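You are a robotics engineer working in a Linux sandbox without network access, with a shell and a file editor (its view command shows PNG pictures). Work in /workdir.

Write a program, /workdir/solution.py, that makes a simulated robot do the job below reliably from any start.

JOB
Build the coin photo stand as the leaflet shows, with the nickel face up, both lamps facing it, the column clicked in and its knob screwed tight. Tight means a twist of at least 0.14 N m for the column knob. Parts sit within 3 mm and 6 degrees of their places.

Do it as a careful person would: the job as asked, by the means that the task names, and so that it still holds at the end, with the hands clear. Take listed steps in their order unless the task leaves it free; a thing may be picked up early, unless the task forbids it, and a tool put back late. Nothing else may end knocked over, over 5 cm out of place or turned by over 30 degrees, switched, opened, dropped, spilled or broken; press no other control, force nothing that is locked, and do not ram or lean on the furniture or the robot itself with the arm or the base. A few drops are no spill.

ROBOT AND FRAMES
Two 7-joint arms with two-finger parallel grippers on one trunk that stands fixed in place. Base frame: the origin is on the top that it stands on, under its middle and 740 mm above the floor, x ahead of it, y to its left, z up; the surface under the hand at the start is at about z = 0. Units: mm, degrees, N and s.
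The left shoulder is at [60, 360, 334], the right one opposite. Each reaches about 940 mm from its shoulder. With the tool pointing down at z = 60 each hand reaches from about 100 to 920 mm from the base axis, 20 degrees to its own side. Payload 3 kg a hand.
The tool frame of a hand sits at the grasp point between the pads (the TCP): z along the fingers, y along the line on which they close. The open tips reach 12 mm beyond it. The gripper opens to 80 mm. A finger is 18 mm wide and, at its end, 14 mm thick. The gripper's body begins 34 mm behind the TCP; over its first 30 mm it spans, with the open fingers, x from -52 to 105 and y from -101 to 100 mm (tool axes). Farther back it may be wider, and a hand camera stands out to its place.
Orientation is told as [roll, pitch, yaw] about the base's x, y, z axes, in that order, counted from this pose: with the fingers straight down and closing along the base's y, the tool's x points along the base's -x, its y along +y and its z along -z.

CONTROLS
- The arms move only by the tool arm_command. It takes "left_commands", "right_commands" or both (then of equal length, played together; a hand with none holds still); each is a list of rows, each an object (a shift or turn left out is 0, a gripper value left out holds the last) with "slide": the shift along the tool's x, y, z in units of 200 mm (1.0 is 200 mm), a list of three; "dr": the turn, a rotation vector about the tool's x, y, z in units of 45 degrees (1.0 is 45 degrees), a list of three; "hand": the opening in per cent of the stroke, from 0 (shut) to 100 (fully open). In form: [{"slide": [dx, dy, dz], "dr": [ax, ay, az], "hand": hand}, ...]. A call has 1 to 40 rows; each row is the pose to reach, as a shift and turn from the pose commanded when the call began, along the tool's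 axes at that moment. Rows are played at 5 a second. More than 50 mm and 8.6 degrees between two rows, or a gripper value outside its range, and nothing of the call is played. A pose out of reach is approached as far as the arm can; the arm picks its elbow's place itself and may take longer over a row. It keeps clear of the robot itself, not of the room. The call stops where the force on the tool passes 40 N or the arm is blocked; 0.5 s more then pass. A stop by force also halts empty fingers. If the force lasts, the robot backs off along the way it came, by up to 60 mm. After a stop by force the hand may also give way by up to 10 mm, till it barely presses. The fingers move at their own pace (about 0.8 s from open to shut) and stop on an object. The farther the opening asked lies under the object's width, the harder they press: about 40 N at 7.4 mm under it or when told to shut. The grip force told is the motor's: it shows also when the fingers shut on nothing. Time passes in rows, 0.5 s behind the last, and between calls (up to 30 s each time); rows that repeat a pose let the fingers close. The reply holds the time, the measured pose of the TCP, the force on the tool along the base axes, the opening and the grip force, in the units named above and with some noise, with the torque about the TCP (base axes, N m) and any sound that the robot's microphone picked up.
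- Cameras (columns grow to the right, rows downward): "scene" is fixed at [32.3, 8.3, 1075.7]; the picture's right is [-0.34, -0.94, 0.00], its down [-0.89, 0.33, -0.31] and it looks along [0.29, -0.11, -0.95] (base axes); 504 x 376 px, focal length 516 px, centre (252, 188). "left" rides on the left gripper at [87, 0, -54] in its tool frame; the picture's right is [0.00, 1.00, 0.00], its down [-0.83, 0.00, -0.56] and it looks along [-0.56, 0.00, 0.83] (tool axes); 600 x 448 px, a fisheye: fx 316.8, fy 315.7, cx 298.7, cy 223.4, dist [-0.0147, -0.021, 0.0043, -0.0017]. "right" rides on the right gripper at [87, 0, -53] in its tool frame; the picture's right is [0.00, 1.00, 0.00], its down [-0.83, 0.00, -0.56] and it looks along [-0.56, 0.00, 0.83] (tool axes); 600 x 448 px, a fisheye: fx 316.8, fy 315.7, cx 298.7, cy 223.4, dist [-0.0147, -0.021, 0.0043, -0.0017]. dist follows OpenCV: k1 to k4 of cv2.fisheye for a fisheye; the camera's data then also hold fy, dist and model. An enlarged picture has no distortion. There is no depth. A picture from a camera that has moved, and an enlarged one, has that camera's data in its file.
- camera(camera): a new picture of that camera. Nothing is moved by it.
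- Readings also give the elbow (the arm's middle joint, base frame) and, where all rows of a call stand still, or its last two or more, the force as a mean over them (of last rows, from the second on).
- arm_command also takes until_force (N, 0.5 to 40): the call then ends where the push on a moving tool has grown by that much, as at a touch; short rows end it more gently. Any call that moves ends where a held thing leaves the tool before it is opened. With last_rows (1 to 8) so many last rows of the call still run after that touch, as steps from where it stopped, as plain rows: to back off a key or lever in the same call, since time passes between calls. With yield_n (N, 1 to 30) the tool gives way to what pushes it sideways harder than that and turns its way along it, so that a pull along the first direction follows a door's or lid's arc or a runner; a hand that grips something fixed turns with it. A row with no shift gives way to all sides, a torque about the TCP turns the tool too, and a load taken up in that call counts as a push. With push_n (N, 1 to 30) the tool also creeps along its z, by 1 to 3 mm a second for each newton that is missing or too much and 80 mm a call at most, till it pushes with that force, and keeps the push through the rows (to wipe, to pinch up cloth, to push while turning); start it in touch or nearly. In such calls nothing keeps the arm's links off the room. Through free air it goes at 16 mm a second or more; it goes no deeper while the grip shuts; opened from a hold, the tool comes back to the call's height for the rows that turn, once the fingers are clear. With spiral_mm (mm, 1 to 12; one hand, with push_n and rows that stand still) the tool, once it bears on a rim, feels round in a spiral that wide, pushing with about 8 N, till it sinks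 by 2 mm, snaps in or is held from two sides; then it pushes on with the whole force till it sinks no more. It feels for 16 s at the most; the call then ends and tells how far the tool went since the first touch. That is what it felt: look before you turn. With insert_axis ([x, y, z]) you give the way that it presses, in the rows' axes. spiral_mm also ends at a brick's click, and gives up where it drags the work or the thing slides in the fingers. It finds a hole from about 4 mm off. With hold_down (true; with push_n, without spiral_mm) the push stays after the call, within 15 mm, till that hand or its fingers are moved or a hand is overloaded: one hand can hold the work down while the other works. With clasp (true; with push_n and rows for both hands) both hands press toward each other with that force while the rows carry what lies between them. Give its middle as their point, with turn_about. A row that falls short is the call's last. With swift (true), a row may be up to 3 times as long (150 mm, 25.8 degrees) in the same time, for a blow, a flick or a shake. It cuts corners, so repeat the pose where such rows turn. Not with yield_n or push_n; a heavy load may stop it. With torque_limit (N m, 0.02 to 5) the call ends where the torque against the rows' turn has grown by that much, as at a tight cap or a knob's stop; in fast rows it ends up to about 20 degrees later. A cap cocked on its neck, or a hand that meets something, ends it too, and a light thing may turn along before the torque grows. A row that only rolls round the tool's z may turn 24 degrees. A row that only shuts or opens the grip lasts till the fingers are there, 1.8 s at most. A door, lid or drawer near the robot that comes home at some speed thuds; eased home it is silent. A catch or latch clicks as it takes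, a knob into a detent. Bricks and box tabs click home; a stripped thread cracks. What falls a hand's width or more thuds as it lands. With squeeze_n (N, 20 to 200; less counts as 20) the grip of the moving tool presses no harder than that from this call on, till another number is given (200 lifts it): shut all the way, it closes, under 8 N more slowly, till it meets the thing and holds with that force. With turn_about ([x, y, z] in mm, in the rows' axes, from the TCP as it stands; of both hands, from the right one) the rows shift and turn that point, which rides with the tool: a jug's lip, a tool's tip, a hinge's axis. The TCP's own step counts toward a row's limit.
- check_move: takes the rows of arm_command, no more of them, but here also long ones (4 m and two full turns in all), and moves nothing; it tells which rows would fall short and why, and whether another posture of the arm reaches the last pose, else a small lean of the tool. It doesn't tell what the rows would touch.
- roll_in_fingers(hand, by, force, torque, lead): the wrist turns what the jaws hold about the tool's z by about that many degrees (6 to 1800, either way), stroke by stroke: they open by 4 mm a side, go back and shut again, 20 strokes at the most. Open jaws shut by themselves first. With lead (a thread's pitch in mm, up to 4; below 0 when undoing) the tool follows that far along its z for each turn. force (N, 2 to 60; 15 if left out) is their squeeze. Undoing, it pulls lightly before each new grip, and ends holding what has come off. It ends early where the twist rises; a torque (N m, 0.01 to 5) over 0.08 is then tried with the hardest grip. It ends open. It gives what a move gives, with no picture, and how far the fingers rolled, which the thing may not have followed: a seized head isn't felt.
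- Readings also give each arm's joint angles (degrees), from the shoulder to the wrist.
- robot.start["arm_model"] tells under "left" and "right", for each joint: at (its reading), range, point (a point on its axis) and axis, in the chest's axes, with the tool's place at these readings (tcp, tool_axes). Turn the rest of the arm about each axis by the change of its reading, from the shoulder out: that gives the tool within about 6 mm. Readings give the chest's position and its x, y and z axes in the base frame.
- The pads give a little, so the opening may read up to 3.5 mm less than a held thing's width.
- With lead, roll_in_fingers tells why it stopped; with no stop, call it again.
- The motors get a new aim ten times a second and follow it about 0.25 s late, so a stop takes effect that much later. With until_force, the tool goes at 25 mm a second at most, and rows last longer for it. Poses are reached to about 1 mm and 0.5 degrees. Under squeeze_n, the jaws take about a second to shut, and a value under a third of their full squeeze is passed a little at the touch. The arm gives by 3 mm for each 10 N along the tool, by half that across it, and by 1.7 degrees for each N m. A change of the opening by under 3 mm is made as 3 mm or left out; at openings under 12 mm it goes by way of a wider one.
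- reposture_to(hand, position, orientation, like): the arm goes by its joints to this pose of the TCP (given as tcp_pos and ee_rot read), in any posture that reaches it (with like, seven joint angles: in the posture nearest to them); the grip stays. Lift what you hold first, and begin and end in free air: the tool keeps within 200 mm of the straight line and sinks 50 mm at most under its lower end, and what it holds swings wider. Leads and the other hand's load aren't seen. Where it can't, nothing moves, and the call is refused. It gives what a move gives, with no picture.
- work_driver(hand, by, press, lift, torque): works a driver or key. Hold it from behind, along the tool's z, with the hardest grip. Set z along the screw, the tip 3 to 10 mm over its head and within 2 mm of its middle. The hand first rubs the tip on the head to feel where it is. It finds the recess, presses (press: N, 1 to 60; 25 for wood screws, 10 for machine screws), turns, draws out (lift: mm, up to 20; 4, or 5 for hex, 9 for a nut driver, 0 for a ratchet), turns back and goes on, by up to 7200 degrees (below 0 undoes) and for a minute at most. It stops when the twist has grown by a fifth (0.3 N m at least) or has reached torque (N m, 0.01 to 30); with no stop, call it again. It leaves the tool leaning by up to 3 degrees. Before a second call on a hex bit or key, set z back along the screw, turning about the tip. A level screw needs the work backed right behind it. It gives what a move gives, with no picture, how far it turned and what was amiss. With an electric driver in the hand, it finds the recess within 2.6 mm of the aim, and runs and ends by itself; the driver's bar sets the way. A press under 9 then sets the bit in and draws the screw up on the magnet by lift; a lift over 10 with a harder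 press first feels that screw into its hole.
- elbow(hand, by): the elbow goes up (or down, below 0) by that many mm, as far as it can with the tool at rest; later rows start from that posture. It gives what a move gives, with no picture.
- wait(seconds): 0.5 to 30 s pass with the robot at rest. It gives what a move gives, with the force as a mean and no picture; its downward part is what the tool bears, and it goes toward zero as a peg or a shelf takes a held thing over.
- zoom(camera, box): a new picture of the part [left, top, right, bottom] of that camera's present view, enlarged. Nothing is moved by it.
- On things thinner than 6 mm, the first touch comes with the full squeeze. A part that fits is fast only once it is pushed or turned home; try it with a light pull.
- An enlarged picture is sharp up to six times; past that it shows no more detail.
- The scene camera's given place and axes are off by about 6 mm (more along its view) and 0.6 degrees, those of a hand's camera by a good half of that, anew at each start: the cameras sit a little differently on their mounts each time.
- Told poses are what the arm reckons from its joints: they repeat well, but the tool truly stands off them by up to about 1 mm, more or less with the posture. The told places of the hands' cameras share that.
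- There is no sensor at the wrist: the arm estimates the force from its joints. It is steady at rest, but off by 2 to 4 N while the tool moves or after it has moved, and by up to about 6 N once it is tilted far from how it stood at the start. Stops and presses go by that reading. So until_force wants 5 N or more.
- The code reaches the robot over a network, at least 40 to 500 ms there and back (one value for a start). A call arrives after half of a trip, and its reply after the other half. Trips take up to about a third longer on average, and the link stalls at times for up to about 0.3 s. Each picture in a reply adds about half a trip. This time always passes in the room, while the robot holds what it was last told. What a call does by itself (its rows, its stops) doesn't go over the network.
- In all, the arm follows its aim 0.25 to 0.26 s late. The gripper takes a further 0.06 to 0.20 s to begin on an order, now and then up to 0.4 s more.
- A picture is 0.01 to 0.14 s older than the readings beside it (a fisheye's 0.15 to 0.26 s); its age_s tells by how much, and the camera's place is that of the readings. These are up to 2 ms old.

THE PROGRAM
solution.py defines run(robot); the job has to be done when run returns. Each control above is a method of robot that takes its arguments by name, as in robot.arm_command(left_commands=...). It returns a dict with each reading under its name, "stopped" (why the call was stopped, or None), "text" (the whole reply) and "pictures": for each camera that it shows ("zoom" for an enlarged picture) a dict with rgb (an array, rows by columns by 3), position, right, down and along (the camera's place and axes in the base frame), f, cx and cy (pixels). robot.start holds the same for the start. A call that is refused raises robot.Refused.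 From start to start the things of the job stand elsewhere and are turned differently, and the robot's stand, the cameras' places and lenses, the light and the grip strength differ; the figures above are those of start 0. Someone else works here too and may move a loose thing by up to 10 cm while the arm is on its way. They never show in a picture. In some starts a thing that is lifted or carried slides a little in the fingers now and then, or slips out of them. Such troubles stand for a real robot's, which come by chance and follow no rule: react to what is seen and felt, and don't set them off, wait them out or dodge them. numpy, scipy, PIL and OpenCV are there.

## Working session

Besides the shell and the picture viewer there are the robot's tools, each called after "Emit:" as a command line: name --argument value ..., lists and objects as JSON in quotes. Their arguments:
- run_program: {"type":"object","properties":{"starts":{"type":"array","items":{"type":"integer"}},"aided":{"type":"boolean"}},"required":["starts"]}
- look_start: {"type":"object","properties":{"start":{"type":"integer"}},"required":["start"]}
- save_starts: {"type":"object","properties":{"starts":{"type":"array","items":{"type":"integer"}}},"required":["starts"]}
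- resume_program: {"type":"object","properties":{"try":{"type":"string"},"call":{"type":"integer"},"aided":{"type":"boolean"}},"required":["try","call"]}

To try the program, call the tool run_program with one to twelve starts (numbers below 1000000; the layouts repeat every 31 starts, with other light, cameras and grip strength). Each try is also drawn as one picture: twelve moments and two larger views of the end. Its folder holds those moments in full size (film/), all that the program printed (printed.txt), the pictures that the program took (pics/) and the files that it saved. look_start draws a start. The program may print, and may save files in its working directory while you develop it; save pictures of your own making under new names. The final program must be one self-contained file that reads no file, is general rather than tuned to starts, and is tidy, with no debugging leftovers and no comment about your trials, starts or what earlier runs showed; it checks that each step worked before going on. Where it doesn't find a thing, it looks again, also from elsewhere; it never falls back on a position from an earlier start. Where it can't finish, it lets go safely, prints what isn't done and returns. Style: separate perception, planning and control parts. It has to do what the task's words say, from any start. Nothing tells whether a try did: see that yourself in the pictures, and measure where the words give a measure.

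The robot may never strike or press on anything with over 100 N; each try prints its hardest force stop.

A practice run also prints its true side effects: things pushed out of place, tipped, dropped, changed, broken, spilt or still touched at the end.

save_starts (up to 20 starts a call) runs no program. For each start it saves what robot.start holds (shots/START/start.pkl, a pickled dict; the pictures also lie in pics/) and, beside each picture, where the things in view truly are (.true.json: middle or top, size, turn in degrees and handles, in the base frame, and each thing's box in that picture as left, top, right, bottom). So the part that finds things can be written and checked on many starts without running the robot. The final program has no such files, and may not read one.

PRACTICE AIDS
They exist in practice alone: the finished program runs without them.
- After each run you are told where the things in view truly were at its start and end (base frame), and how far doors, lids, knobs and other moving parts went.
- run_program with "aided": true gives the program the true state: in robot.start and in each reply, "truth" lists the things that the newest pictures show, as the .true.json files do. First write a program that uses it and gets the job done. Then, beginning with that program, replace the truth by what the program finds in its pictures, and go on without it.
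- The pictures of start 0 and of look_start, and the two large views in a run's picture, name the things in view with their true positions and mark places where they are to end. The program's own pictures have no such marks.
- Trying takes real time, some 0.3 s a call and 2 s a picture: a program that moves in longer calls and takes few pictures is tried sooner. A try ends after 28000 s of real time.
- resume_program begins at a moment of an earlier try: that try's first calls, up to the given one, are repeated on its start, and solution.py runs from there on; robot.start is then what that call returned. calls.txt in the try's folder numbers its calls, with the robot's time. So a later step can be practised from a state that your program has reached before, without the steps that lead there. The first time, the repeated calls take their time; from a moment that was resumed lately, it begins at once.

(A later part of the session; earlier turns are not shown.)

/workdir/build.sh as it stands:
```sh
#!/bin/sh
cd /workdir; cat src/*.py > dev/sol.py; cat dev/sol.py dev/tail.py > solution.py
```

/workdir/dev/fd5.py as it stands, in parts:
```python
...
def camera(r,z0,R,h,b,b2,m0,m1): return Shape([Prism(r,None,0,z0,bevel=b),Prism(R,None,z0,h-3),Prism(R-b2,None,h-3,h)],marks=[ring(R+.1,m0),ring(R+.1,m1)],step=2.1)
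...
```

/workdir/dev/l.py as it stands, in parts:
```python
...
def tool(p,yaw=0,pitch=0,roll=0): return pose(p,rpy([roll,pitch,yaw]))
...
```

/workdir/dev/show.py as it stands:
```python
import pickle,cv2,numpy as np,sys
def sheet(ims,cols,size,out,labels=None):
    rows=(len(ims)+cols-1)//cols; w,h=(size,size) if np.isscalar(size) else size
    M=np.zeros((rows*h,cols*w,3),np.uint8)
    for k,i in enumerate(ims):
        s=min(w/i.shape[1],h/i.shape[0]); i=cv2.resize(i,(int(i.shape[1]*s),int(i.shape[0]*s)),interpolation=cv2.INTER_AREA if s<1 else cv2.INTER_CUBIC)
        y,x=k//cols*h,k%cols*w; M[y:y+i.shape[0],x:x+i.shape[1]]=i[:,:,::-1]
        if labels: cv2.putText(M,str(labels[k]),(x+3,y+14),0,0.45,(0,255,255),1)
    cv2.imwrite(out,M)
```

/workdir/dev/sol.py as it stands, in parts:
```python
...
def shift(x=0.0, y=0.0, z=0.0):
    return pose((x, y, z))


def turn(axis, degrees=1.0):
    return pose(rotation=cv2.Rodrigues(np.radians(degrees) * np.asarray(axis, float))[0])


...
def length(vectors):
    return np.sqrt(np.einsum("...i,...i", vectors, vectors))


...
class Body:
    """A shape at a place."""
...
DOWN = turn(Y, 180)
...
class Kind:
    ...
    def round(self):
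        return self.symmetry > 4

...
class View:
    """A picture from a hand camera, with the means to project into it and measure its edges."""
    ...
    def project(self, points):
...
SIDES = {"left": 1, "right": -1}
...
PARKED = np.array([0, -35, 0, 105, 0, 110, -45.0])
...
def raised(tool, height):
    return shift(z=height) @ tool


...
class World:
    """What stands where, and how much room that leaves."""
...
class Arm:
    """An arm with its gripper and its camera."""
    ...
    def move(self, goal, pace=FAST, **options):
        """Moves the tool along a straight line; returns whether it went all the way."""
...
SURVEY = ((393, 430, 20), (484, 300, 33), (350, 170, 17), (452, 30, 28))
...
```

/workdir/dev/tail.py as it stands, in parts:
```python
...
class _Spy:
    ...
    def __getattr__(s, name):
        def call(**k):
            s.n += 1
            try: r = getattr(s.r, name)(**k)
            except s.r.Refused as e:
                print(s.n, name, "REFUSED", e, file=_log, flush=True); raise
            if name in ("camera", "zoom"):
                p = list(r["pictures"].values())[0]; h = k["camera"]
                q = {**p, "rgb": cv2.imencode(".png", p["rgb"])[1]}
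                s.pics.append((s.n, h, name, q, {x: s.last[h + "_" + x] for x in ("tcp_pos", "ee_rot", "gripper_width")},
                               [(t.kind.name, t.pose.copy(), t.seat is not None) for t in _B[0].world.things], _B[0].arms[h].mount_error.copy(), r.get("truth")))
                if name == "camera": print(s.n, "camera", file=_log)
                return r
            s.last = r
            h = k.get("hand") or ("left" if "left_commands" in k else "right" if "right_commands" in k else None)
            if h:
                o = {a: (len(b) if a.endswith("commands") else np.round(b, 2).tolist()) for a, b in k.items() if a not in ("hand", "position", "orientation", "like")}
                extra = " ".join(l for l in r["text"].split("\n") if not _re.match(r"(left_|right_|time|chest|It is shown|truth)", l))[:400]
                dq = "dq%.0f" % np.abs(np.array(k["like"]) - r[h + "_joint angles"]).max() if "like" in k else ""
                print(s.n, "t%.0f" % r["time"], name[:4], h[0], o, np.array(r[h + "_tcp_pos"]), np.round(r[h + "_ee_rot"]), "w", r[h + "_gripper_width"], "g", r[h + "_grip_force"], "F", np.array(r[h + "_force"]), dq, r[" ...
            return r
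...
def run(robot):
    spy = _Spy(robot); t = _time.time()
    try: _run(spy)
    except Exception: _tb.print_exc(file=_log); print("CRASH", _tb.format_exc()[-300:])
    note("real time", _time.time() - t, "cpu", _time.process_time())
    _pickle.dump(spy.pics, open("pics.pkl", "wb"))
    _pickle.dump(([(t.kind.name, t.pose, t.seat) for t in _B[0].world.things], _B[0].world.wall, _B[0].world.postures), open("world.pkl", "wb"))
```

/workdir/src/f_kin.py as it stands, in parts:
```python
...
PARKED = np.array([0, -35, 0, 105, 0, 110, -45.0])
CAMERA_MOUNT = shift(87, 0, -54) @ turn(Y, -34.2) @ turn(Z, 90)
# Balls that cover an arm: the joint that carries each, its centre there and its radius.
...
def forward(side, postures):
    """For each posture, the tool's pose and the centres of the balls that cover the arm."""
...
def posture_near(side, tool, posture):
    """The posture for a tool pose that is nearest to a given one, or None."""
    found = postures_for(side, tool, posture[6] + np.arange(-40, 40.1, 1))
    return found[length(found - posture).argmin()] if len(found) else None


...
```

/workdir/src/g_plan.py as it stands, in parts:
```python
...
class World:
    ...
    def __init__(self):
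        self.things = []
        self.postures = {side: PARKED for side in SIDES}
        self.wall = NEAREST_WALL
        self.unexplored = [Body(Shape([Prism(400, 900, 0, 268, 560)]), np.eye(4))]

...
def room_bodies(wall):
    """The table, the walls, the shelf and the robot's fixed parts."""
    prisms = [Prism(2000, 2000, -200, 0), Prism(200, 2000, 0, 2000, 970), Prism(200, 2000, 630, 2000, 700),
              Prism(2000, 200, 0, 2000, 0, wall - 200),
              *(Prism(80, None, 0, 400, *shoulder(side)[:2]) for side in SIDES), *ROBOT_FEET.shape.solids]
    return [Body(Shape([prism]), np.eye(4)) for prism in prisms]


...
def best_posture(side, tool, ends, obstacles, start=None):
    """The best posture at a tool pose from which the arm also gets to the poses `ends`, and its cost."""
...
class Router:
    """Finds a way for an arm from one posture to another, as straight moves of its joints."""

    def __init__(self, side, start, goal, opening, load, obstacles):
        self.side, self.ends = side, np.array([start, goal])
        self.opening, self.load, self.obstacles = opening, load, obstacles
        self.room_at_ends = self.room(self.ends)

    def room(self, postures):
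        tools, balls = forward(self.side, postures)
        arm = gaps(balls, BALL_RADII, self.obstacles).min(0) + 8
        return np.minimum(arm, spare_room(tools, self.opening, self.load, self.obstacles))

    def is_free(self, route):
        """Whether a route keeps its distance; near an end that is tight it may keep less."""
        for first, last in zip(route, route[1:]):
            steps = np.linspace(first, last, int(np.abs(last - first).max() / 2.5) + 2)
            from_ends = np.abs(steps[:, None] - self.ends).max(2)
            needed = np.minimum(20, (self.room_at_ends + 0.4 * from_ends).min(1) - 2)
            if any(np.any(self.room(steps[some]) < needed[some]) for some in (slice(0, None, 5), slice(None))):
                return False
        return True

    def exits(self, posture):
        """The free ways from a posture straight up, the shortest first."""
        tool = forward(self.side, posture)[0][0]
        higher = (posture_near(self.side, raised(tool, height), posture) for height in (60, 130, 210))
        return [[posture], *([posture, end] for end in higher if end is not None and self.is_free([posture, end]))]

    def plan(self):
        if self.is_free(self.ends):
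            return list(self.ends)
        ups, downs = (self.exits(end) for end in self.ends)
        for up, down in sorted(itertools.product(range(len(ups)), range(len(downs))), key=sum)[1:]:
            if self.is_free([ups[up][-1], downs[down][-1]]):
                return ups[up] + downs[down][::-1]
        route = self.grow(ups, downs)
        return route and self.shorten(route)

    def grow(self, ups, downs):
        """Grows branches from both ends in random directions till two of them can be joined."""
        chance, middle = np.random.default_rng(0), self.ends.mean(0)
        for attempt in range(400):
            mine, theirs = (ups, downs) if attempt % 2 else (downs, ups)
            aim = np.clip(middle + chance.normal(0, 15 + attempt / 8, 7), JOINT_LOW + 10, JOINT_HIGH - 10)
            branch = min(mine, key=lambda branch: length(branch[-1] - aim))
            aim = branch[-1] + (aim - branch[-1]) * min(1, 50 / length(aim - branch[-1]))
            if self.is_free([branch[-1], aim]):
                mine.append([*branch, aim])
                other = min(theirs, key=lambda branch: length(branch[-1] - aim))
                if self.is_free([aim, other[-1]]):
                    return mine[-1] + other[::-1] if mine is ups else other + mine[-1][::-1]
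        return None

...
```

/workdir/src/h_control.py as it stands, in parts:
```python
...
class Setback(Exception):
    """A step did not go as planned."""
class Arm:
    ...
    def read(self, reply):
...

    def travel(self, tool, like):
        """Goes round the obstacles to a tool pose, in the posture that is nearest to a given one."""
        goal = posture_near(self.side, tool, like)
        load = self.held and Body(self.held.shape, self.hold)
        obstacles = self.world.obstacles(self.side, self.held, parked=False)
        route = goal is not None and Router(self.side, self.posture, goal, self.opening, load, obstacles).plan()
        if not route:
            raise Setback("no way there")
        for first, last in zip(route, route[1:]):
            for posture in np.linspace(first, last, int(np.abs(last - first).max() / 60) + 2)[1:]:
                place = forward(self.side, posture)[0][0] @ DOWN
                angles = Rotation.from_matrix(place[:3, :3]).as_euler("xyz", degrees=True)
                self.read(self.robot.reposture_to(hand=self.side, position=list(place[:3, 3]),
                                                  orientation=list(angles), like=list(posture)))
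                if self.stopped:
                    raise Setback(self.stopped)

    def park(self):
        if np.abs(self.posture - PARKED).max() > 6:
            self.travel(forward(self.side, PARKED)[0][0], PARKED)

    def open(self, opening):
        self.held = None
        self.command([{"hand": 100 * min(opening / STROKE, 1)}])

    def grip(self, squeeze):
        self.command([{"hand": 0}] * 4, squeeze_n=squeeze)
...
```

View /workdir/runs/010_start8/film.png

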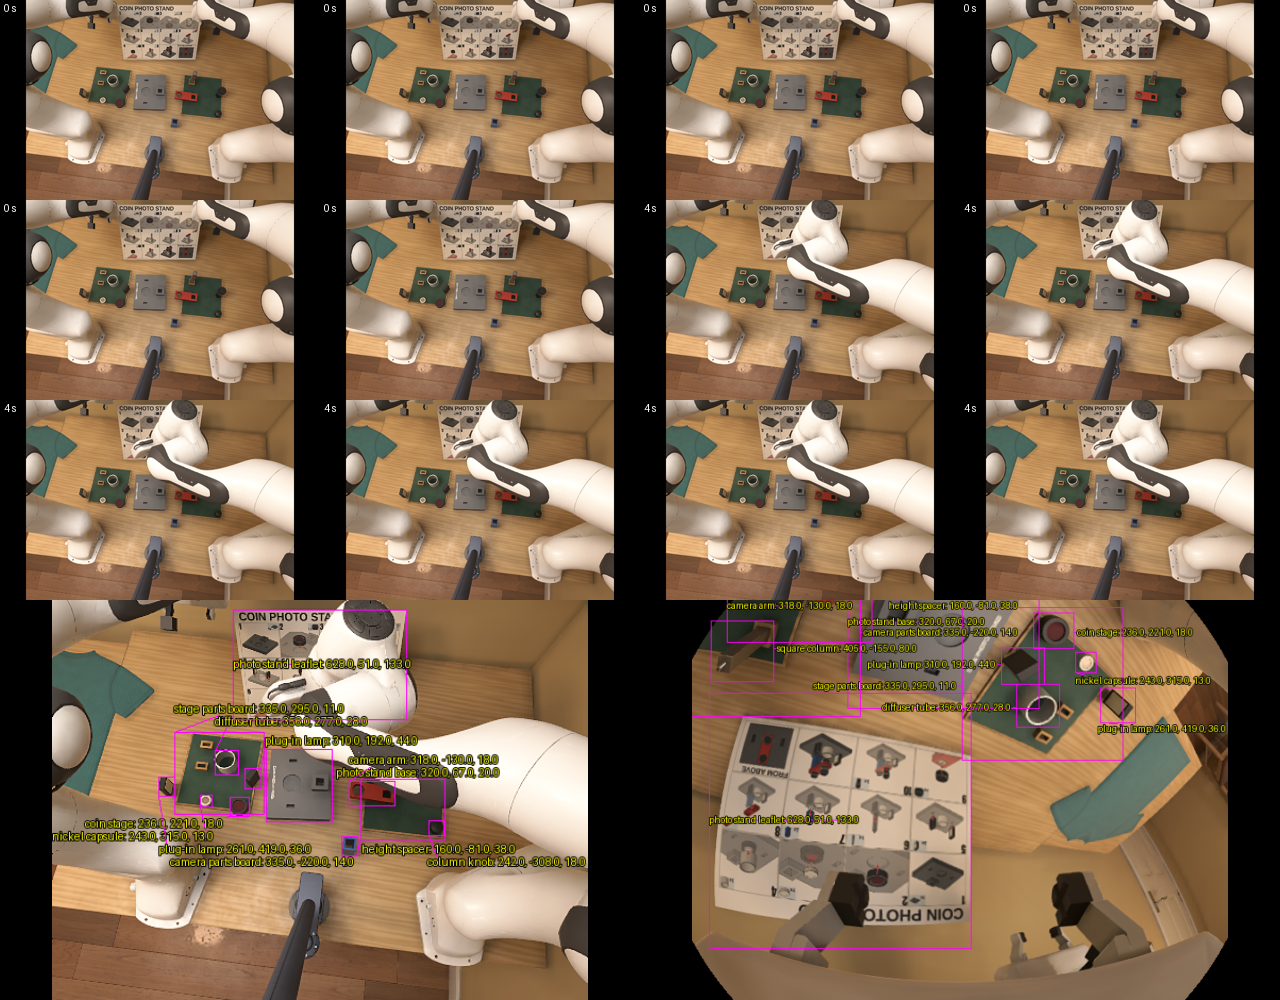

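```bash
cd /workdir && python - <<'E'
p='/workdir/src/f_kin.py'; s=open(p).read()
s=s.replace("""CAMERA_MOUNT =""","""READY = np.array([0, -25, 0, 135, 0, 70, -45.0])
CAMERA_MOUNT =""")
open(p,'w').write(s)
p='/workdir/src/g_plan.py'; s=open(p).read()
s=s.replace("""    def __init__(self, side, start, goal, opening, load, obstacles):
        self.side, self.ends = side, np.array([start, goal])
""","""    def __init__(self, side, start, goal, opening, load, obstacles, refused=()):
        self.side, self.ends, self.refused = side, np.array([start, goal]), refused
""")
s=s.replace("""            if any(np.any(self.room(steps[some]) < needed[some]) for some in (slice(0, None, 5), slice(None))):
                return False
""","""            if (any(np.abs(steps - posture).max(1).min() < 5 for posture in self.refused)
                    or any(np.any(self.room(steps[some]) < needed[some]) for some in (np.s_[::5], np.s_[:]))):
                return False
""")
s=s.replace("""        return [[posture], *([posture, end] for end in higher if end is not None and self.is_free([posture, end]))]
""","""        return [[posture], *([posture, end] for end in higher if end is not None and self.is_free([posture, end]))]
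""")
s=s.replace("""        for up, down in sorted(itertools.product(range(len(ups)), range(len(downs))), key=sum)[1:]:
            if self.is_free([ups[up][-1], downs[down][-1]]):
                return ups[up] + downs[down][::-1]
""","""        middle = self.ends.mean(0)
        for between in ([], [np.r_[middle[0], READY[1:6], middle[6]]], [np.r_[READY[:6], middle[6]]]):
            for up, down in sorted(itertools.product(range(len(ups)), range(len(downs))), key=sum):
                if self.is_free([ups[up][-1], *between, downs[down][-1]]):
                    return ups[up] + between + downs[down][::-1]
""")
s=s.replace("""            if self.is_free([branch[-1], aim]):
""","""            tool = forward(self.side, aim)[0][0]
            if tool[2, 2] < -0.3 and tool[2, 3] < 650 and self.is_free([branch[-1], aim]):
""")
s+='''

def waypoints(side, route):
    """A route's postures and enough between them to keep each move short."""
    for first, last in zip(route, route[1:]):
        ends = forward(side, np.array([first, last]))[0][:, :3, 3]
        count = int(max(np.abs(last - first)[:6].max() / 50, abs(last - first)[6] / 100, length(ends[1] - ends[0]) / 300))
        yield from np.linspace(first, last, count + 2)[1:]
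'''
open(p,'w').write(s)
p='/workdir/src/h_control.py'; s=open(p).read()
i=s.index("    def travel("); j=s.index("    def park(")
s=s[:i]+'''    def travel(self, tool, like):
        """Goes round the obstacles to a tool pose, in the posture that is nearest to a given one."""
        goal, refused = posture_near(self.side, tool, like), []
        load = self.held and Body(self.held.shape, self.hold)
        obstacles = self.world.obstacles(self.side, self.held, parked=False)
        while goal is not None and len(refused) < 5:
            route = Router(self.side, self.posture, goal, self.opening, load, obstacles, refused).plan()
            if route is None:
                break
            try:
                for posture in waypoints(self.side, route):
                    self.take_posture(posture)
                return
            except self.robot.Refused:
                refused.append(posture)
        raise Setback("the arm finds no way there")

    def take_posture(self, posture):
        place = forward(self.side, posture)[0][0] @ DOWN
        angles = Rotation.from_matrix(place[:3, :3]).as_euler("xyz", degrees=True)
        self.read(self.robot.reposture_to(hand=self.side, position=list(place[:3, 3]), orientation=list(angles),
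                                          like=list(posture)))
        if self.stopped:
            raise Setback(self.stopped)

'''+s[j:]
open(p,'w').write(s)
p='/workdir/dev/tail.py'; s=open(p).read()
s=s.replace('''print(s.n, name, "REFUSED", e, file''','''print(s.n, name, "REFUSED", e, {a: np.round(b).tolist() for a, b in k.items() if a in ("position", "orientation", "like", "box")}, file''')
s=s.replace('''r"(left_|right_|time''','''r"(left.joints|right.joints|left_|right_|time''')
s=s.replace("print(\"CRASH\", _tb.format_exc()[-300:])","print(\"CRASH\", _tb.format_exc()[-120:])")
open(p,'w').write(s)
E
./build.sh
```

```text
(no output)
```

Emit:
run_program --starts '[8]'

```text
start 8: the program ran to its end; ended at 41 s after 30 calls; force stops 0; side effects: none; picture: runs/011_start8/film.png
truly, at the start (base frame, mm): photo stand base middle [320.0, 67.0, 20.0], turned -175.0 degrees; coin stage middle [236.0, 221.0, 18.0], turned 59.0 degrees; nickel capsule middle [243.0, 315.0, 13.0], turned 45.0 degrees; diffuser tube middle [356.0, 277.0, 28.0], turned -169.0 degrees; plug-in lamp middle [261.0, 419.0, 36.0], turned 3.0 degrees; plug-in lamp middle [310.0, 192.0, 44.0], turned 154.0 degrees; height spacer middle [160.0, -81.0, 38.0], turned 180.0 degrees; camera arm middle [318.0, -130.0, 18.0], turned 177.0 degrees; macro camera middle [349.0, -308.0, 49.0], turned 60.0 degrees; square column middle [405.0, -155.0, 80.0], turned -90.0 degrees; column knob middle [242.0, -308.0, 18.0], turned -14.0 degrees; photo stand leaflet middle [628.0, 51.0, 133.0], turned -83.0 degrees; stage parts board middle [335.0, 295.0, 11.0], turned -90.0 degrees; camera parts board middle [335.0, -220.0, 14.0], turned -90.0 degrees
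truly, at the end (base frame, mm): photo stand base middle [320.0, 67.0, 20.0], turned -175.0 degrees; coin stage middle [236.0, 221.0, 18.0], turned 59.0 degrees; nickel capsule middle [243.0, 315.0, 13.0], turned 45.0 degrees; diffuser tube middle [356.0, 277.0, 28.0], turned -169.0 degrees; plug-in lamp middle [261.0, 419.0, 36.0], turned 3.0 degrees; plug-in lamp middle [310.0, 192.0, 44.0], turned 154.0 degrees; height spacer middle [160.0, -81.0, 38.0], turned 180.0 degrees; camera arm middle [318.0, -130.0, 18.0], turned 177.0 degrees; macro camera middle [349.0, -308.0, 49.0], turned 60.0 degrees; square column middle [405.0, -155.0, 80.0], turned -90.0 degrees; column knob middle [242.0, -308.0, 18.0], turned -14.0 degrees; camera parts board middle [335.0, -220.0, 14.0], turned -90.0 degrees
CRASH arange(-40, 40.1, 1))
                                     ~~~~~~~^^^
TypeError: 'NoneType' object is not subscriptable
```

```bash
cd /workdir/runs/011_start8 && cut -c1-220 log.txt | head -48
```

```text
1 t1 arm_ l {'left_commands': 3} [581.9 335.6 330.2] [0. 0. 0.] w 79.9 g 0.1 F [ 1.6  0.1 -1.2]   
2 t2 arm_ r {'right_commands': 1} [ 561.2 -190.5  329.4] [0. 0. 0.] w 79.9 g 0.1 F [-0.4 -1.7 -1. ]   
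3 t4 repo r {} [ 429.3 -324.1  325.9] [ 5. 16. 28.] w 79.9 g 0.0 F [ 1.5 -2.1  0.6] dq0  
4 t6 repo r {} [ 257.9 -361.1  390.4] [33. 13. 37.] w 79.9 g 0.0 F [ 1.2 -4.9  0.4] dq1  
5 t8 repo r {} [ 367.4 -360.1  642.1] [ 0. -0. 45.] w 79.9 g 0.0 F [ 0.5 -2.5 -1.1] dq1  
6 t9 repo l {} [392.7 430.1 318. ] [ 0. 20.  0.] w 79.9 g 0.2 F [ 2.3 -0.6  1.9] dq0  
8 camera
9 t12 repo l {} [340.4 463.4 407.1] [-10.   7.  24.] w 79.9 g 0.0 F [ 1.6 -1.1 -0.8] dq3  
10 t14 repo l {} [329.3 447.1 349.9] [-31.  27.  28.] w 79.9 g 0.0 F [ 0.7 -0.2 -0.1] dq3  
11 t16 repo l {} [413.2 401.9 333.2] [-18.  31.  11.] w 79.9 g 0.0 F [ 1.3 -1.7 -0.4] dq6  
12 t18 repo l {} [484.1 299.9 318.1] [ 0. 33.  0.] w 79.9 g 0.0 F [ 1.2 -0.7  0.3] dq0  
14 camera
15 t21 repo l {} [382.8 346.2 363.7] [-21.  34.  13.] w 79.9 g 0.0 F [ 1.8 -1.7 -1.3] dq1  
16 t23 repo l {} [350.1 275.8 451.7] [-12.  11.  12.] w 79.9 g 0.1 F [ 0.9 -0.3 -0.5] dq1  
17 t25 repo l {} [350.2 169.9 317.5] [ 0. 17. -0.] w 79.9 g 0.1 F [ 1.4 -1.2  1.1] dq0  
19 camera
20 t28 repo l {} [452.1  29.6 317.7] [-0. 28.  0.] w 79.9 g 0.0 F [ 2.4 -0.2 -0.9] dq1  
22 camera
23 t31 repo l {} [279.5 -92.7 350.6] [-17.   3. -30.] w 79.9 g 0.0 F [ 1.1 -0.1 -0.5] dq2  
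24 t33 repo l {} [366.  127.6 406.9] [-17.   8. -20.] w 79.9 g 0.1 F [ 2.3 -0.2 -0.8] dq1  
25 t34 repo l {} [309.6 317.1 435.2] [-29.  14. -16.] w 79.9 g 0.0 F [ 1.9 -1.  -0.1] dq1  
26 t36 repo l {} [366.6 359.7 642.3] [  0.   0. -45.] w 79.9 g 0.0 F [ 1.8 -1.1 -0.4] dq1  
27 t38 repo r {} [ 282.8 -412.5  440.5] [10. 41. 23.] w 79.9 g 0.2 F [ 0.  -3.3  1.7] dq0  
28 t40 repo r {} [ 393.2 -429.7  317.8] [ 0. 20. -0.] w 79.9 g 0.0 F [ 0.1 -3.   0.8] dq1  
30 camera
Traceback (most recent call last):
  File "solution.py", line 1643, in run
    try: _run(spy)
         ~~~~^^^^^
  File "solution.py", line 1603, in run
    Builder(robot).build()
    ~~~~~~~~~~~~~~~~~~~~^^
  File "solution.py", line 1591, in build
    self.explore()
    ~~~~~~~~~~~~^^
  File "solution.py", line 1480, in explore
    views = self.survey()
  File "solution.py", line 1472, in survey
    arm.travel(tool, best_posture(side, tool, [], self.world.obstacles(side))[0])
    ~~~~~~~~~~^^^^^^^^^^^^^^^^^^^^^^^^^^^^^^^^^^^^^^^^^^^^^^^^^^^^^^^^^^^^^^^^^^^
  File "solution.py", line 1380, in travel
    goal, refused = posture_near(self.side, tool, like), []
                    ~~~~~~~~~~~~^^^^^^^^^^^^^^^^^^^^^^^
  File "solution.py", line 964, in posture_near
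    found = postures_for(side, tool, posture[6] + np.arange(-40, 40.1, 1))
                                     ~~~~~~~^^^
TypeError: 'NoneType' object is not subscriptable
   # real time 34.19 cpu 1.18
```

```bash
cd /workdir && cat dev/sol.py > solution.py && cat >> solution.py <<'E'
import pickle
def run(robot):
    w=World(); w.unexplored=[]; a=Arm(robot,'left',w); out=[]
    a.move(raised(a.tool,50))
    for q in ([0,-20,0,135,0,70,-0],[0,-35,0,130,0,110,0],[0,-45,0,135,0,160,0],[20,-45,0,135,0,170,0],[10,-50,0,105,0,170,0],[0,-50,0,105,0,130,0],[0,-40,0,115,0,100,0]):
        a.take_posture(np.array(q,float)); a.read(robot.wait(seconds=.5)); out.append(robot.camera(camera='left')['pictures']['left'])
    pickle.dump(out,open('d.pkl','wb'))
E
cd dev; python - <<'E'
from common import *
for q in ([0,-20,0,135,0,70,-0],[0,-35,0,130,0,110,0],[0,-45,0,135,0,160,0],[20,-45,0,135,0,170,0],[10,-50,0,105,0,170,0],[0,-50,0,105,0,130,0],[0,-40,0,115,0,100,0]):
    T,B=forward('left',np.array(q,float)); print(T[0,:3,3],T[0,:3,2],(T[0]@CAMERA_MOUNT)[:3,2])
E
```

```text
[481.96 360.   357.76] [-0.09  0.   -1.  ] [ 0.49  0.   -0.87]
[328.33 360.   464.09] [-0.42  0.   -0.91] [ 0.16  0.   -0.99]
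[114.47 360.   544.79] [-0.94  0.   -0.34] [-0.58  0.   -0.81]
[ 88.49 349.63 575.67] [-0.93  0.34 -0.17] [-0.67  0.25 -0.7 ]
[ 54.14 361.03 679.56] [-0.7   0.12 -0.71] [-0.18  0.03 -0.98]
[207.82 360.   674.27] [-0.09  0.   -1.  ] [ 0.49  0.   -0.87]
[375.35 360.   609.63] [ 0.09  0.   -1.  ] [ 0.63  0.   -0.77]
```

```bash
cd /workdir && sed -i 's/for q in (\[0,-20.*/for q in ([0,-20,0,135,0,70,0],[0,-45,0,145,0,60,0],[0,-55,0,160,0,30,0],[20,-55,0,160,0,30,0],[10,-65,0,145,0,55,0],[10,-70,0,125,0,80,0]):/' solution.py && cd dev && python - <<'E'
from common import *
for q in ([0,-20,0,135,0,70,0],[0,-45,0,145,0,60,0],[0,-55,0,160,0,30,0],[20,-55,0,160,0,30,0],[10,-65,0,145,0,55,0],[10,-70,0,125,0,80,0]):
    T,B=forward('left',np.array(q,float)); print(T[0,:3,3],T[0,:3,2],(T[0]@CAMERA_MOUNT)[:3,2])
E
```

```text
[481.96 360.   357.76] [-0.09  0.   -1.  ] [ 0.49  0.   -0.87]
[440.87 360.   465.93] [ 0.34  0.   -0.94] [ 0.81  0.   -0.58]
[449.33 360.   478.99] [ 0.71  0.   -0.71] [ 0.98  0.   -0.19]
[425.85 226.84 478.99] [ 0.66 -0.24 -0.71] [ 0.92 -0.34 -0.19]
[376.03 304.27 606.1 ] [ 0.7  -0.12 -0.71] [ 0.97 -0.17 -0.19]
[263.96 324.04 723.29] [ 0.7  -0.12 -0.71] [ 0.97 -0.17 -0.19]
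```

Emit:
run_program --starts '[8]'

```text
start 8: the program ran to its end; ended at 18 s after 19 calls; force stops 0; side effects: none; picture: runs/012_start8/film.png
truly, at the start (base frame, mm): photo stand base middle [320.0, 67.0, 20.0], turned -175.0 degrees; coin stage middle [236.0, 221.0, 18.0], turned 59.0 degrees; nickel capsule middle [243.0, 315.0, 13.0], turned 45.0 degrees; diffuser tube middle [356.0, 277.0, 28.0], turned -169.0 degrees; plug-in lamp middle [261.0, 419.0, 36.0], turned 3.0 degrees; plug-in lamp middle [310.0, 192.0, 44.0], turned 154.0 degrees; height spacer middle [160.0, -81.0, 38.0], turned 180.0 degrees; camera arm middle [318.0, -130.0, 18.0], turned 177.0 degrees; macro camera middle [349.0, -308.0, 49.0], turned 60.0 degrees; square column middle [405.0, -155.0, 80.0], turned -90.0 degrees; column knob middle [242.0, -308.0, 18.0], turned -14.0 degrees; photo stand leaflet middle [628.0, 51.0, 133.0], turned -83.0 degrees; stage parts board middle [335.0, 295.0, 11.0], turned -90.0 degrees; camera parts board middle [335.0, -220.0, 14.0], turned -90.0 degrees
truly, at the end (base frame, mm): photo stand base middle [320.0, 67.0, 20.0], turned -175.0 degrees; coin stage middle [236.0, 221.0, 18.0], turned 59.0 degrees; nickel capsule middle [243.0, 315.0, 13.0], turned 45.0 degrees; diffuser tube middle [356.0, 277.0, 28.0], turned -169.0 degrees; plug-in lamp middle [261.0, 419.0, 36.0], turned 3.0 degrees; plug-in lamp middle [310.0, 192.0, 44.0], turned 154.0 degrees; height spacer middle [160.0, -81.0, 38.0], turned 180.0 degrees; camera arm middle [318.0, -130.0, 18.0], turned 177.0 degrees; macro camera middle [349.0, -308.0, 49.0], turned 60.0 degrees; square column middle [405.0, -155.0, 80.0], turned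 -90.0 degrees; column knob middle [242.0, -308.0, 18.0], turned -14.0 degrees; photo stand leaflet middle [628.0, 51.0, 133.0], turned -83.0 degrees; camera parts board middle [335.0, -220.0, 14.0], turned -90.0 degrees
```

```bash
cd /workdir/dev && python - <<'E'
from common import *
D=pickle.load(open('/workdir/runs/012_start8/d.pkl','rb')); ims=[]
for p in D:
    v=View(p,np.eye(4)); im=v.rgb.copy()
    for x,z,c in ((785,0,(255,0,0)),(785,400,(255,0,0)),(785,800,(255,0,0)),(500,630,(0,255,0)),(500,730,(0,0,255))):
        for u,w in v.project(np.array([(x,y,z) for y in range(-600,900,30)],float)): cv2.circle(im,(int(u),int(w)),1,c,-1)
    ims.append(im); print(p['position'])
sheet(ims,3,(600,448),'m.png')
E
```

```text
[399.6 359.9 418.7]
[340.7 359.7 486.2]
[349.8 359.9 455.2]
[332.2 260.5 455.1]
[278.  321.1 582.7]
[166.1 340.6 699.9]
```

View /workdir/dev/m.png

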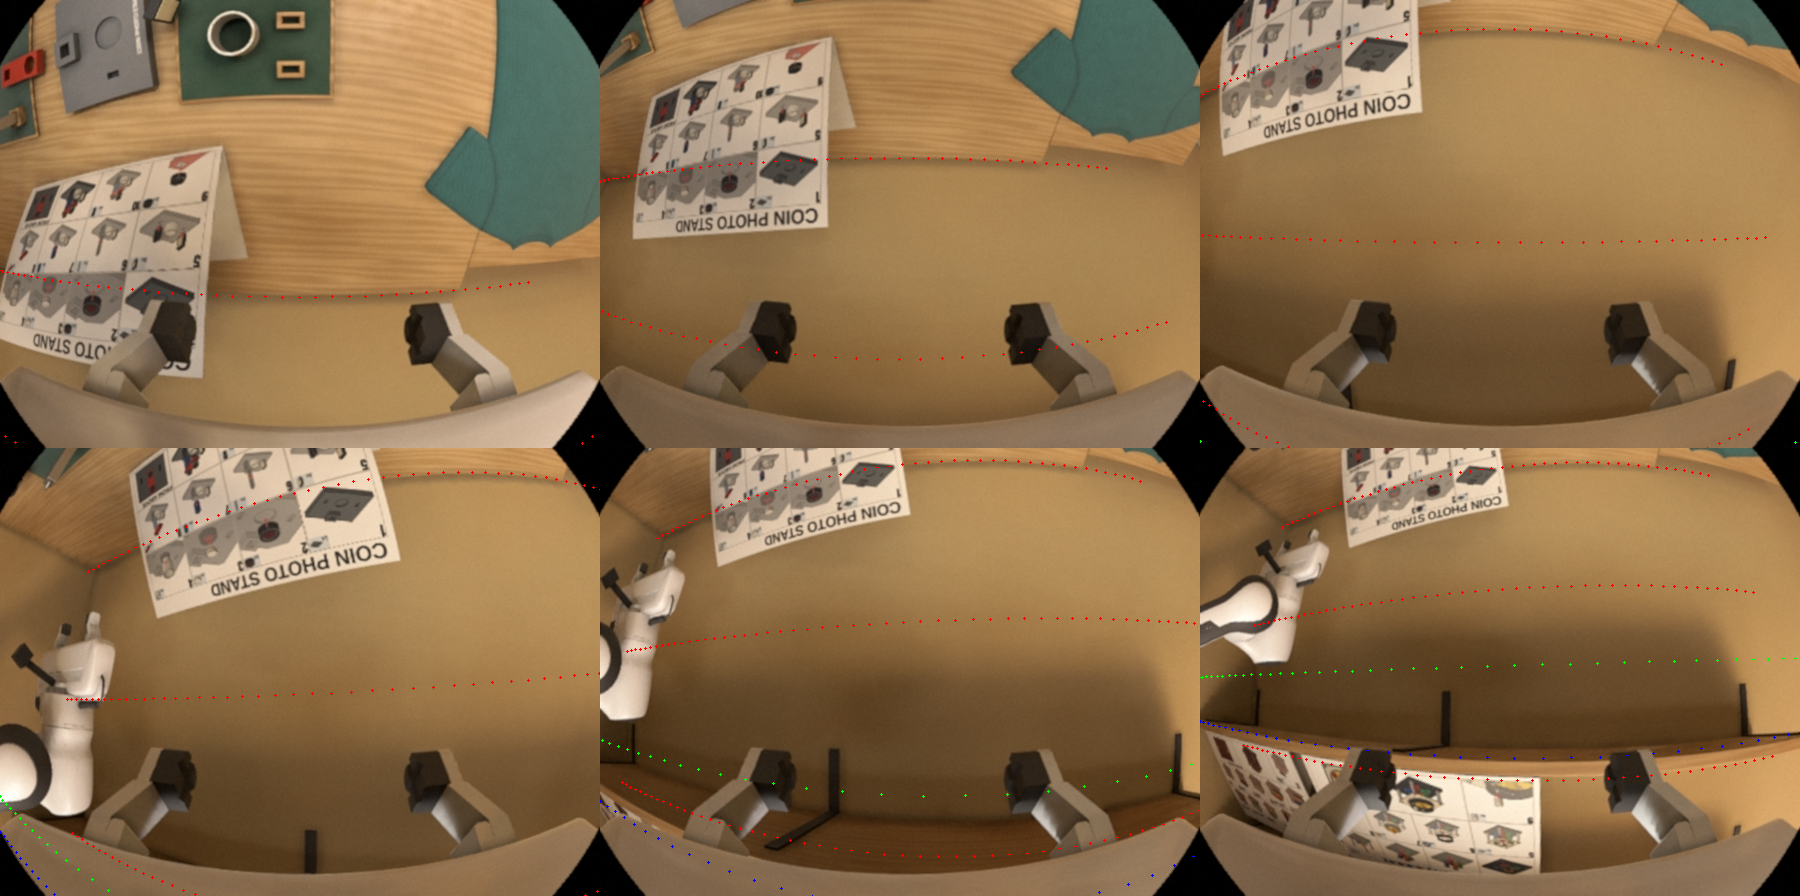

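```bash
cd /workdir && sed -i 's/Prism(200, 2000, 630, 2000, 700)/Prism(200, 2000, 715, 2000, 700)/' src/g_plan.py && ./build.sh && cd dev && python - <<'E'
from common import *
w=World(); q=PARKED
for h,sg in SIDES.items():
  for x,y,p in SURVEY+((0,0,None),):
    if p is None: g=PARKED
    else: T=shift(x,sg*y,318)@turn(Y,p)@DOWN; g=best_posture(h,T,[],w.obstacles(h))[0]
    r=Router(h,q,g,80,None,w.obstacles(h)).plan(); print(h,g.round(),len(r)); q=g
E
```

```text
left [ -7. -23.  -2. 142.  -4.  81.  -8.] 3
left [ 68.   2. -62. 117.   5.  95.   4.] 3
left [ 24. -26.   5. 145.  10.  76.  24.] 2
left [ 17.   9.  18. 108.  13.  87.  32.] 2
left [  0. -35.   0. 105.   0. 110. -45.] 4
right [ -7. -23.  -2. 142.  -4.  81.  -8.] 3
right [ 68.   2. -62. 117.   5.  95.   4.] 3
right [ 24. -26.   5. 145.  10.  76.  24.] 2
right [ 17.   9.  18. 108.  13.  87.  32.] 2
right [  0. -35.   0. 105.   0. 110. -45.] 4
```

Emit:
run_program --starts '[8]'

```text
start 8: the program ran to its end; ended at 199 s after 143 calls; force stops 0; side effects: ps coin is still touched; picture: runs/013_start8/film.png
truly, at the start (base frame, mm): photo stand base middle [320.0, 67.0, 20.0], turned -175.0 degrees; coin stage middle [236.0, 221.0, 18.0], turned 59.0 degrees; nickel capsule middle [243.0, 315.0, 13.0], turned 45.0 degrees; diffuser tube middle [356.0, 277.0, 28.0], turned -169.0 degrees; plug-in lamp middle [261.0, 419.0, 36.0], turned 3.0 degrees; plug-in lamp middle [310.0, 192.0, 44.0], turned 154.0 degrees; height spacer middle [160.0, -81.0, 38.0], turned 180.0 degrees; camera arm middle [318.0, -130.0, 18.0], turned 177.0 degrees; macro camera middle [349.0, -308.0, 49.0], turned 60.0 degrees; square column middle [405.0, -155.0, 80.0], turned -90.0 degrees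; column knob middle [242.0, -308.0, 18.0], turned -14.0 degrees; photo stand leaflet middle [628.0, 51.0, 133.0], turned -83.0 degrees; stage parts board middle [335.0, 295.0, 11.0], turned -90.0 degrees; camera parts board middle [335.0, -220.0, 14.0], turned -90.0 degrees
truly, at the end (base frame, mm): photo stand base middle [320.0, 67.0, 20.0], turned -175.0 degrees; coin stage middle [319.0, 90.0, 28.0], turned 140.0 degrees; nickel capsule middle [243.0, 314.0, 74.0], turned 45.0 degrees; diffuser tube middle [356.0, 277.0, 28.0], turned -169.0 degrees; plug-in lamp middle [261.0, 419.0, 36.0], turned 3.0 degrees; plug-in lamp middle [310.0, 192.0, 44.0], turned 154.0 degrees; height spacer middle [160.0, -81.0, 38.0], turned 180.0 degrees; camera arm middle [318.0, -130.0, 18.0], turned 177.0 degrees; macro camera middle [349.0, -308.0, 49.0], turned 60.0 degrees; square column middle [405.0, -155.0, 80.0], turned -90.0 degrees; column knob middle [242.0, -308.0, 18.0], turned -14.0 degrees; stage parts board middle [335.0, 295.0, 11.0], turned -90.0 degrees
CRASH y", line 1393, in travel
    raise Setback("the arm finds no way there")
<run_path>.Setback: the arm finds no way there
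```

```bash
cd /workdir/runs/013_start8 && cut -c1-260 log.txt | grep -v "camera$" | sed -n '20,130p'
```

```text
28 t36 repo r {} [ 392.5 -429.7  318. ] [ 0. 20.  0.] w 79.9 g 0.2 F [ 3.8 -2.8  0.3] dq0  
31 t39 repo r {} [ 444.9 -368.5  341.1] [ 7. 28.  3.] w 79.9 g 0.0 F [-1.  -5.  -0.2] dq3  
32 t41 repo r {} [ 483.9 -299.7  377.7] [ 0. 33. -0.] w 79.9 g 0.0 F [ 0.6 -3.4  0. ] dq6  
33 t42 repo r {} [ 484.  -300.1  318.5] [ 0. 33. -0.] w 79.9 g 0.1 F [ 0.  -4.2 -0.1] dq1  
36 t45 repo r {} [ 419.2 -216.8  314.6] [ 6. 28.  4.] w 79.9 g 0.0 F [ 1.2 -3.6 -0.6] dq1  
37 t47 repo r {} [ 350.1 -169.9  317.7] [ 0. 17.  0.] w 79.9 g 0.0 F [-0.7 -2.2  0.9] dq0  
40 t50 repo r {} [452.  -29.1 317.5] [-0. 28.  0.] w 79.9 g 0.2 F [ 1.3 -3.3  1.1] dq1  
43 t72 repo r {} [372.8  16.9 248.9] [-2.  7. 12.] w 79.9 g 0.0 F [ 2.6 -2.5 -0.2] dq4  
44 t74 repo r {} [265.1  33.9 205.8] [ -0. -12.  30.] w 79.9 g 0.1 F [ 0.9 -0.5 -0.2] dq2  
48 t78 repo r {} [323.3  36.  205.5] [-0. -3. 89.] w 79.9 g 0.0 F [-1.1 -1.6  1.4] dq7  
49 t81 repo r {} [376.6  33.5 205.9] [ -0. -12. 150.] w 79.9 g 0.1 F [ 0.4 -4.4 -0.8] dq6  
53 t85 repo r {} [352.9 121.9 205.6] [  -0.  -12. -120.] w 79.9 g 0.1 F [ 0.4 -3.5 -1.9] dq0  
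57 t89 repo r {} [380.7 -61.4 453.1] [  9.  -0. 170.] w 79.9 g 0.2 F [ 0.  -1.1 -1.5] dq2  
58 t91 repo r {} [ 232.1 -209.   577.8] [ -0.   7. 101.] w 79.9 g 0.0 F [-0.8  0.2 -0.8] dq0  
59 t93 repo r {} [ 367.3 -360.1  642. ] [ 0.  0. 45.] w 79.9 g 0.1 F [ 1.2 -1.3  0.9] dq0  
60 t94 repo l {} [383.5 412.5 543.3] [  4. -15. -73.] w 79.9 g 0.1 F [ 0.4 -0.2 -1.5] dq0  
61 t96 repo l {} [311.9 338.  287.7] [ -60.  -19. -131.] w 79.9 g 0.1 F [ 3.1 -1.1 -0.9] dq0  
62 t98 repo l {} [362.5 188.3 226.2] [-22. -30. 174.] w 79.9 g 0.1 F [ 2.6 -1.1 -0.2] dq14  
63 t100 repo l {} [352.8  10.3 205.7] [  0. -12. 120.] w 79.9 g 0.0 F [ 1.8  0.4 -0.4] dq30  
67 t104 repo l {} [376.6  98.7 205.7] [   0.  -12. -150.] w 79.9 g 0.1 F [ 1.  -0.6 -1. ] dq0  
71 t108 repo l {} [355.7  75.7 210.6] [-12.  -0. -90.] w 79.9 g 0.1 F [ 1.5  0.9 -1. ] dq4  
72 t110 repo l {} [335.7  57.7 215.9] [  0.  12. -30.] w 79.9 g 0.0 F [ 2.6 -0.3 -0.2] dq2  
   # calibrated [ 1.88  1.19 -6.05  0.03 -0.8  -0.4 ] [ -1.33  -1.32 -10.77  -0.22  -0.1   -0.04]
   # == coin stage
76 t116 repo l {} [429.1 167.2 350.4] [  4.  -4. -20.] w 79.9 g 0.0 F [ 0.8 -0.5 -0.1] dq0  
77 t118 repo l {} [436.7 299.2 478.8] [ 12. -17. -10.] w 79.9 g 0.1 F [1.3 0.5 0.9] dq0  
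78 t120 repo l {} [366.7 359.9 642. ] [  0.  -0. -45.] w 79.9 g 0.0 F [ 0.9 -0.1 -0.7] dq2  
79 t122 repo r {} [ 225.5 -144.6  517.3] [ -0.  -1. 101.] w 79.9 g 0.1 F [ 1.4 -2.6 -0.2] dq2  
80 t124 repo r {} [322.2  51.4 387.4] [  2.  -4. 141.] w 79.9 g 0.1 F [-0.1 -3.1 -0.5] dq1  
81 t126 repo r {} [236.6 221.3 117.8] [  0. -12. 180.] w 79.9 g 0.1 F [-0.2 -3.2 -0.3] dq2  
85 t130 repo r {} [235.9 220.  117.8] [ -0. -12.  90.] w 79.9 g 0.0 F [ 0.8 -1.2  0.4] dq0  
   # plan right 0.79 3.02 True [318.49  89.03  18.38]
89 t134 arm_ r {'right_commands': 1} [235.9 219.9 117.7] [ -0. -12.  90.] w 61.1 g 0.1 F [ 0.8 -1.2  0.4]   
90 t137 repo r {} [236.  221.1 188.7] [ 0. -0.  9.] w 61.1 g 0.1 F [ 0.6 -0.4 -3.1] dq0  
91 t138 repo r {} [236.4 221.   58.2] [-0. -0.  9.] w 61.1 g 0.1 F [ 0.2 -1.7  0.1] dq1  
   # pre-grasp 0.79 [ 0.06  0.02  0.09 -0.   -0.01 -5.35]
95 t140 arm_ r {'right_commands': 1} [236.5 220.1  58.7] [ 0.  0. 15.] w 61.1 g 0.1 F [-0.1 -1.6  0. ]   
96 t142 arm_ r {'right_commands': 7, 'until_force': 10} [235.9 221.2  28.4] [ 0.  0. 15.] w 61.1 g 0.0 F [-0.1  0.4 -1.6]   
97 t144 arm_ r {'right_commands': 4, 'squeeze_n': 40.0} [235.4 221.   28.4] [-0. -0. 15.] w 46.9 g 30.0 F [ 0.2 -0.2 -1.7]   
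98 t146 arm_ r {'right_commands': 7} [235.6 220.8  58.5] [-0. -0. 15.] w 46.9 g 30.0 F [ 1.3 -2.  -0.9]   
99 t147 arm_ r {'right_commands': 2} [235.6 220.5  88. ] [-0. -0. 15.] w 46.9 g 29.9 F [-0.1 -0.7 -2.2]   
100 t149 repo r {} [235.2 220.2 147.4] [-0. -0. 15.] w 46.9 g 30.2 F [-0.4 -0.9 -1.1] dq0  
101 t152 repo r {} [318.6  88.4 129.3] [-0. -0. 95.] w 46.9 g 29.6 F [-0.2 -1.8 -2.1] dq2  
102 t153 repo r {} [318.8  88.4  69.2] [-0. -0. 95.] w 46.9 g 30.0 F [-0.7 -2.3  0.2] dq1  
   # base 0.76 [-0.35 -0.13 -0.04  0.06 -0.02  0.04]
   # held 0.81 [-0.14  0.49 -0.02 -0.07  0.84  0.  ]
107 t156 arm_ r {'right_commands': 4} [318.4  88.3  50.8] [ 0. -1. 95.] w 46.9 g 29.8 F [ 1.6 -3.3 -0.1]   
   # base 0.75 [-0.19 -0.44 -0.14  0.03 -0.04 -0.03]
   # held 0.77 [-0.36 -0.26  0.16 -0.04  0.17  0.  ]
112 t159 arm_ r {'right_commands': 1} [319.2  88.3  47.5] [ 0. -1. 95.] w 46.9 g 29.8 F [ 0.7 -2.9 -1.5]   
113 t162 arm_ r {'right_commands': 9, 'until_force': 8} [319.5  89.1  41.2] [ 0. -1. 95.] w 46.5 g 28.6 F [ 1.2 -2.5 -1.4]  stopped in row 9 (right hand): the force on the tool changed by as much as was asked; the commanded pose now lies on the row's line, as 
   # down [ 0.47 -0.55  3.03  0.1   0.06 -0.03]
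114 t164 arm_ r {'right_commands': 8, 'push_n': 8.0, 'insert_axis': [0.02, 0.0, 1.0]} [319.7  89.5  41.2] [-0. -2. 95.] w 46.5 g 29.0 F [ 2.8 -2.7  6.6]   
   # pressed [ 0.96 -0.82  3.04  0.   -0.24 -0.03]
115 t166 arm_ r {'right_commands': 1} [319.6  89.4  41.1] [-0. -2. 95.] w 61.4 g 0.1 F [ 1.8 -2.5 -1. ]   
116 t167 arm_ r {'right_commands': 5} [318.3  88.8  61.9] [-0. -2. 95.] w 61.4 g 0.1 F [ 0.8 -1.4 -1.6]   
117 t168 arm_ r {'right_commands': 2} [318.5  88.4 101.6] [-0. -2. 95.] w 61.4 g 0.1 F [ 0.7 -2.4 -2.2]   
   # check 0.82 [-0.14 -0.5   0.49  1.14  0.12 -0.01]
   # == nickel capsule
121 t172 repo r {} [238.7 317.4 163.7] [  0. -12. 150.] w 61.4 g 0.1 F [ 0.8 -3.1  0.2] dq1  
122 t173 repo r {} [238.2 316.8 103.9] [  0. -12. 150.] w 61.4 g 0.0 F [ 0.4 -3.2  0.6] dq2  
126 t177 repo r {} [266.9 328.8 122.8] [10.  0. 90.] w 61.4 g 0.2 F [ 0.7 -1.8  1. ] dq0  
127 t180 repo r {} [279.1 335.1 154.5] [-0. 12. 30.] w 61.4 g 0.2 F [ 1.3 -3.1 -0.8] dq1  
128 t181 repo r {} [278.8 336.3  95.1] [ 0. 12. 30.] w 61.4 g 0.1 F [-1.2 -4.4 -0.9] dq2  
   # plan right 0.84 4.35 True [319.02  89.69  34.16]
132 t184 arm_ r {'right_commands': 1} [278.8 336.   94.6] [-0. 12. 30.] w 43.6 g 0.0 F [-1.3 -4.2 -0.5]   
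133 t187 repo r {} [266.7 326.7 103.8] [  6.   1. 120.] w 43.6 g 0.1 F [ 0.5 -3.4 -1.4] dq0  
134 reposture_to REFUSED it found no way there; nothing moved {'position': [244.0, 315.0, 115.0], 'orientation': [0.0, 0.0, -149.0], 'like': [56.0, 44.0, 23.0, 90.0, -21.0, 50.0, -125.0]}
135 t190 repo r {} [243.5 315.3  54.8] [   0.   -0. -148.] w 43.6 g 0.0 F [0.8 0.1 0.4] dq1  
   # pre-grasp 0.83 [-0.05 -0.15  0.04  0.    0.    1.39]
139 t192 arm_ r {'right_commands': 1} [243.4 315.1  55.1] [  -0.    0. -150.] w 43.6 g 0.0 F [0.2 0.1 0.1]   
140 t194 arm_ r {'right_commands': 6, 'until_force': 10} [243.8 314.8  25.2] [   0.   -0. -150.] w 43.6 g 0.1 F [0.6 0.7 0.6]   
141 t196 arm_ r {'right_commands': 4, 'squeeze_n': 25} [243.8 314.7  25.3] [   0.   -0. -150.] w 28.4 g 23.9 F [0.6 0.6 0.7]   
142 t198 arm_ r {'right_commands': 6} [243.4 314.7  54.9] [   0.   -0. -150.] w 28.4 g 23.0 F [-0.9 -2.8 -0.2]   
143 t199 arm_ r {'right_commands': 1} [243.6 313.8  85.7] [   0.   -0. -150.] w 28.4 g 23.8 F [ 0.1 -0.1 -1.3]   
Traceback (most recent call last):
  File "solution.py", line 1643, in run
    try: _run(spy)
         ~~~~^^^^^
  File "solution.py", line 1603, in run
    Builder(robot).build()
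    ~~~~~~~~~~~~~~~~~~~~^^
  File "solution.py", line 1597, in build
    self.deliver(self.arms[transfer.pick.side], transfer)
    ~~~~~~~~~~~~^^^^^^^^^^^^^^^^^^^^^^^^^^^^^^^^^^^^^^^^^
  File "solution.py", line 1566, in deliver
    arm.travel(raised(goal, entry + 25) @ inverse(arm.hold), like)
    ~~~~~~~~~~^^^^^^^^^^^^^^^^^^^^^^^^^^^^^^^^^^^^^^^^^^^^^^^^^^^^
  File "solution.py", line 1393, in travel
    raise Setback("the arm finds no way there")
<run_path>.Setback: the arm finds no way there
   # real time 222.21 cpu 28.26
```

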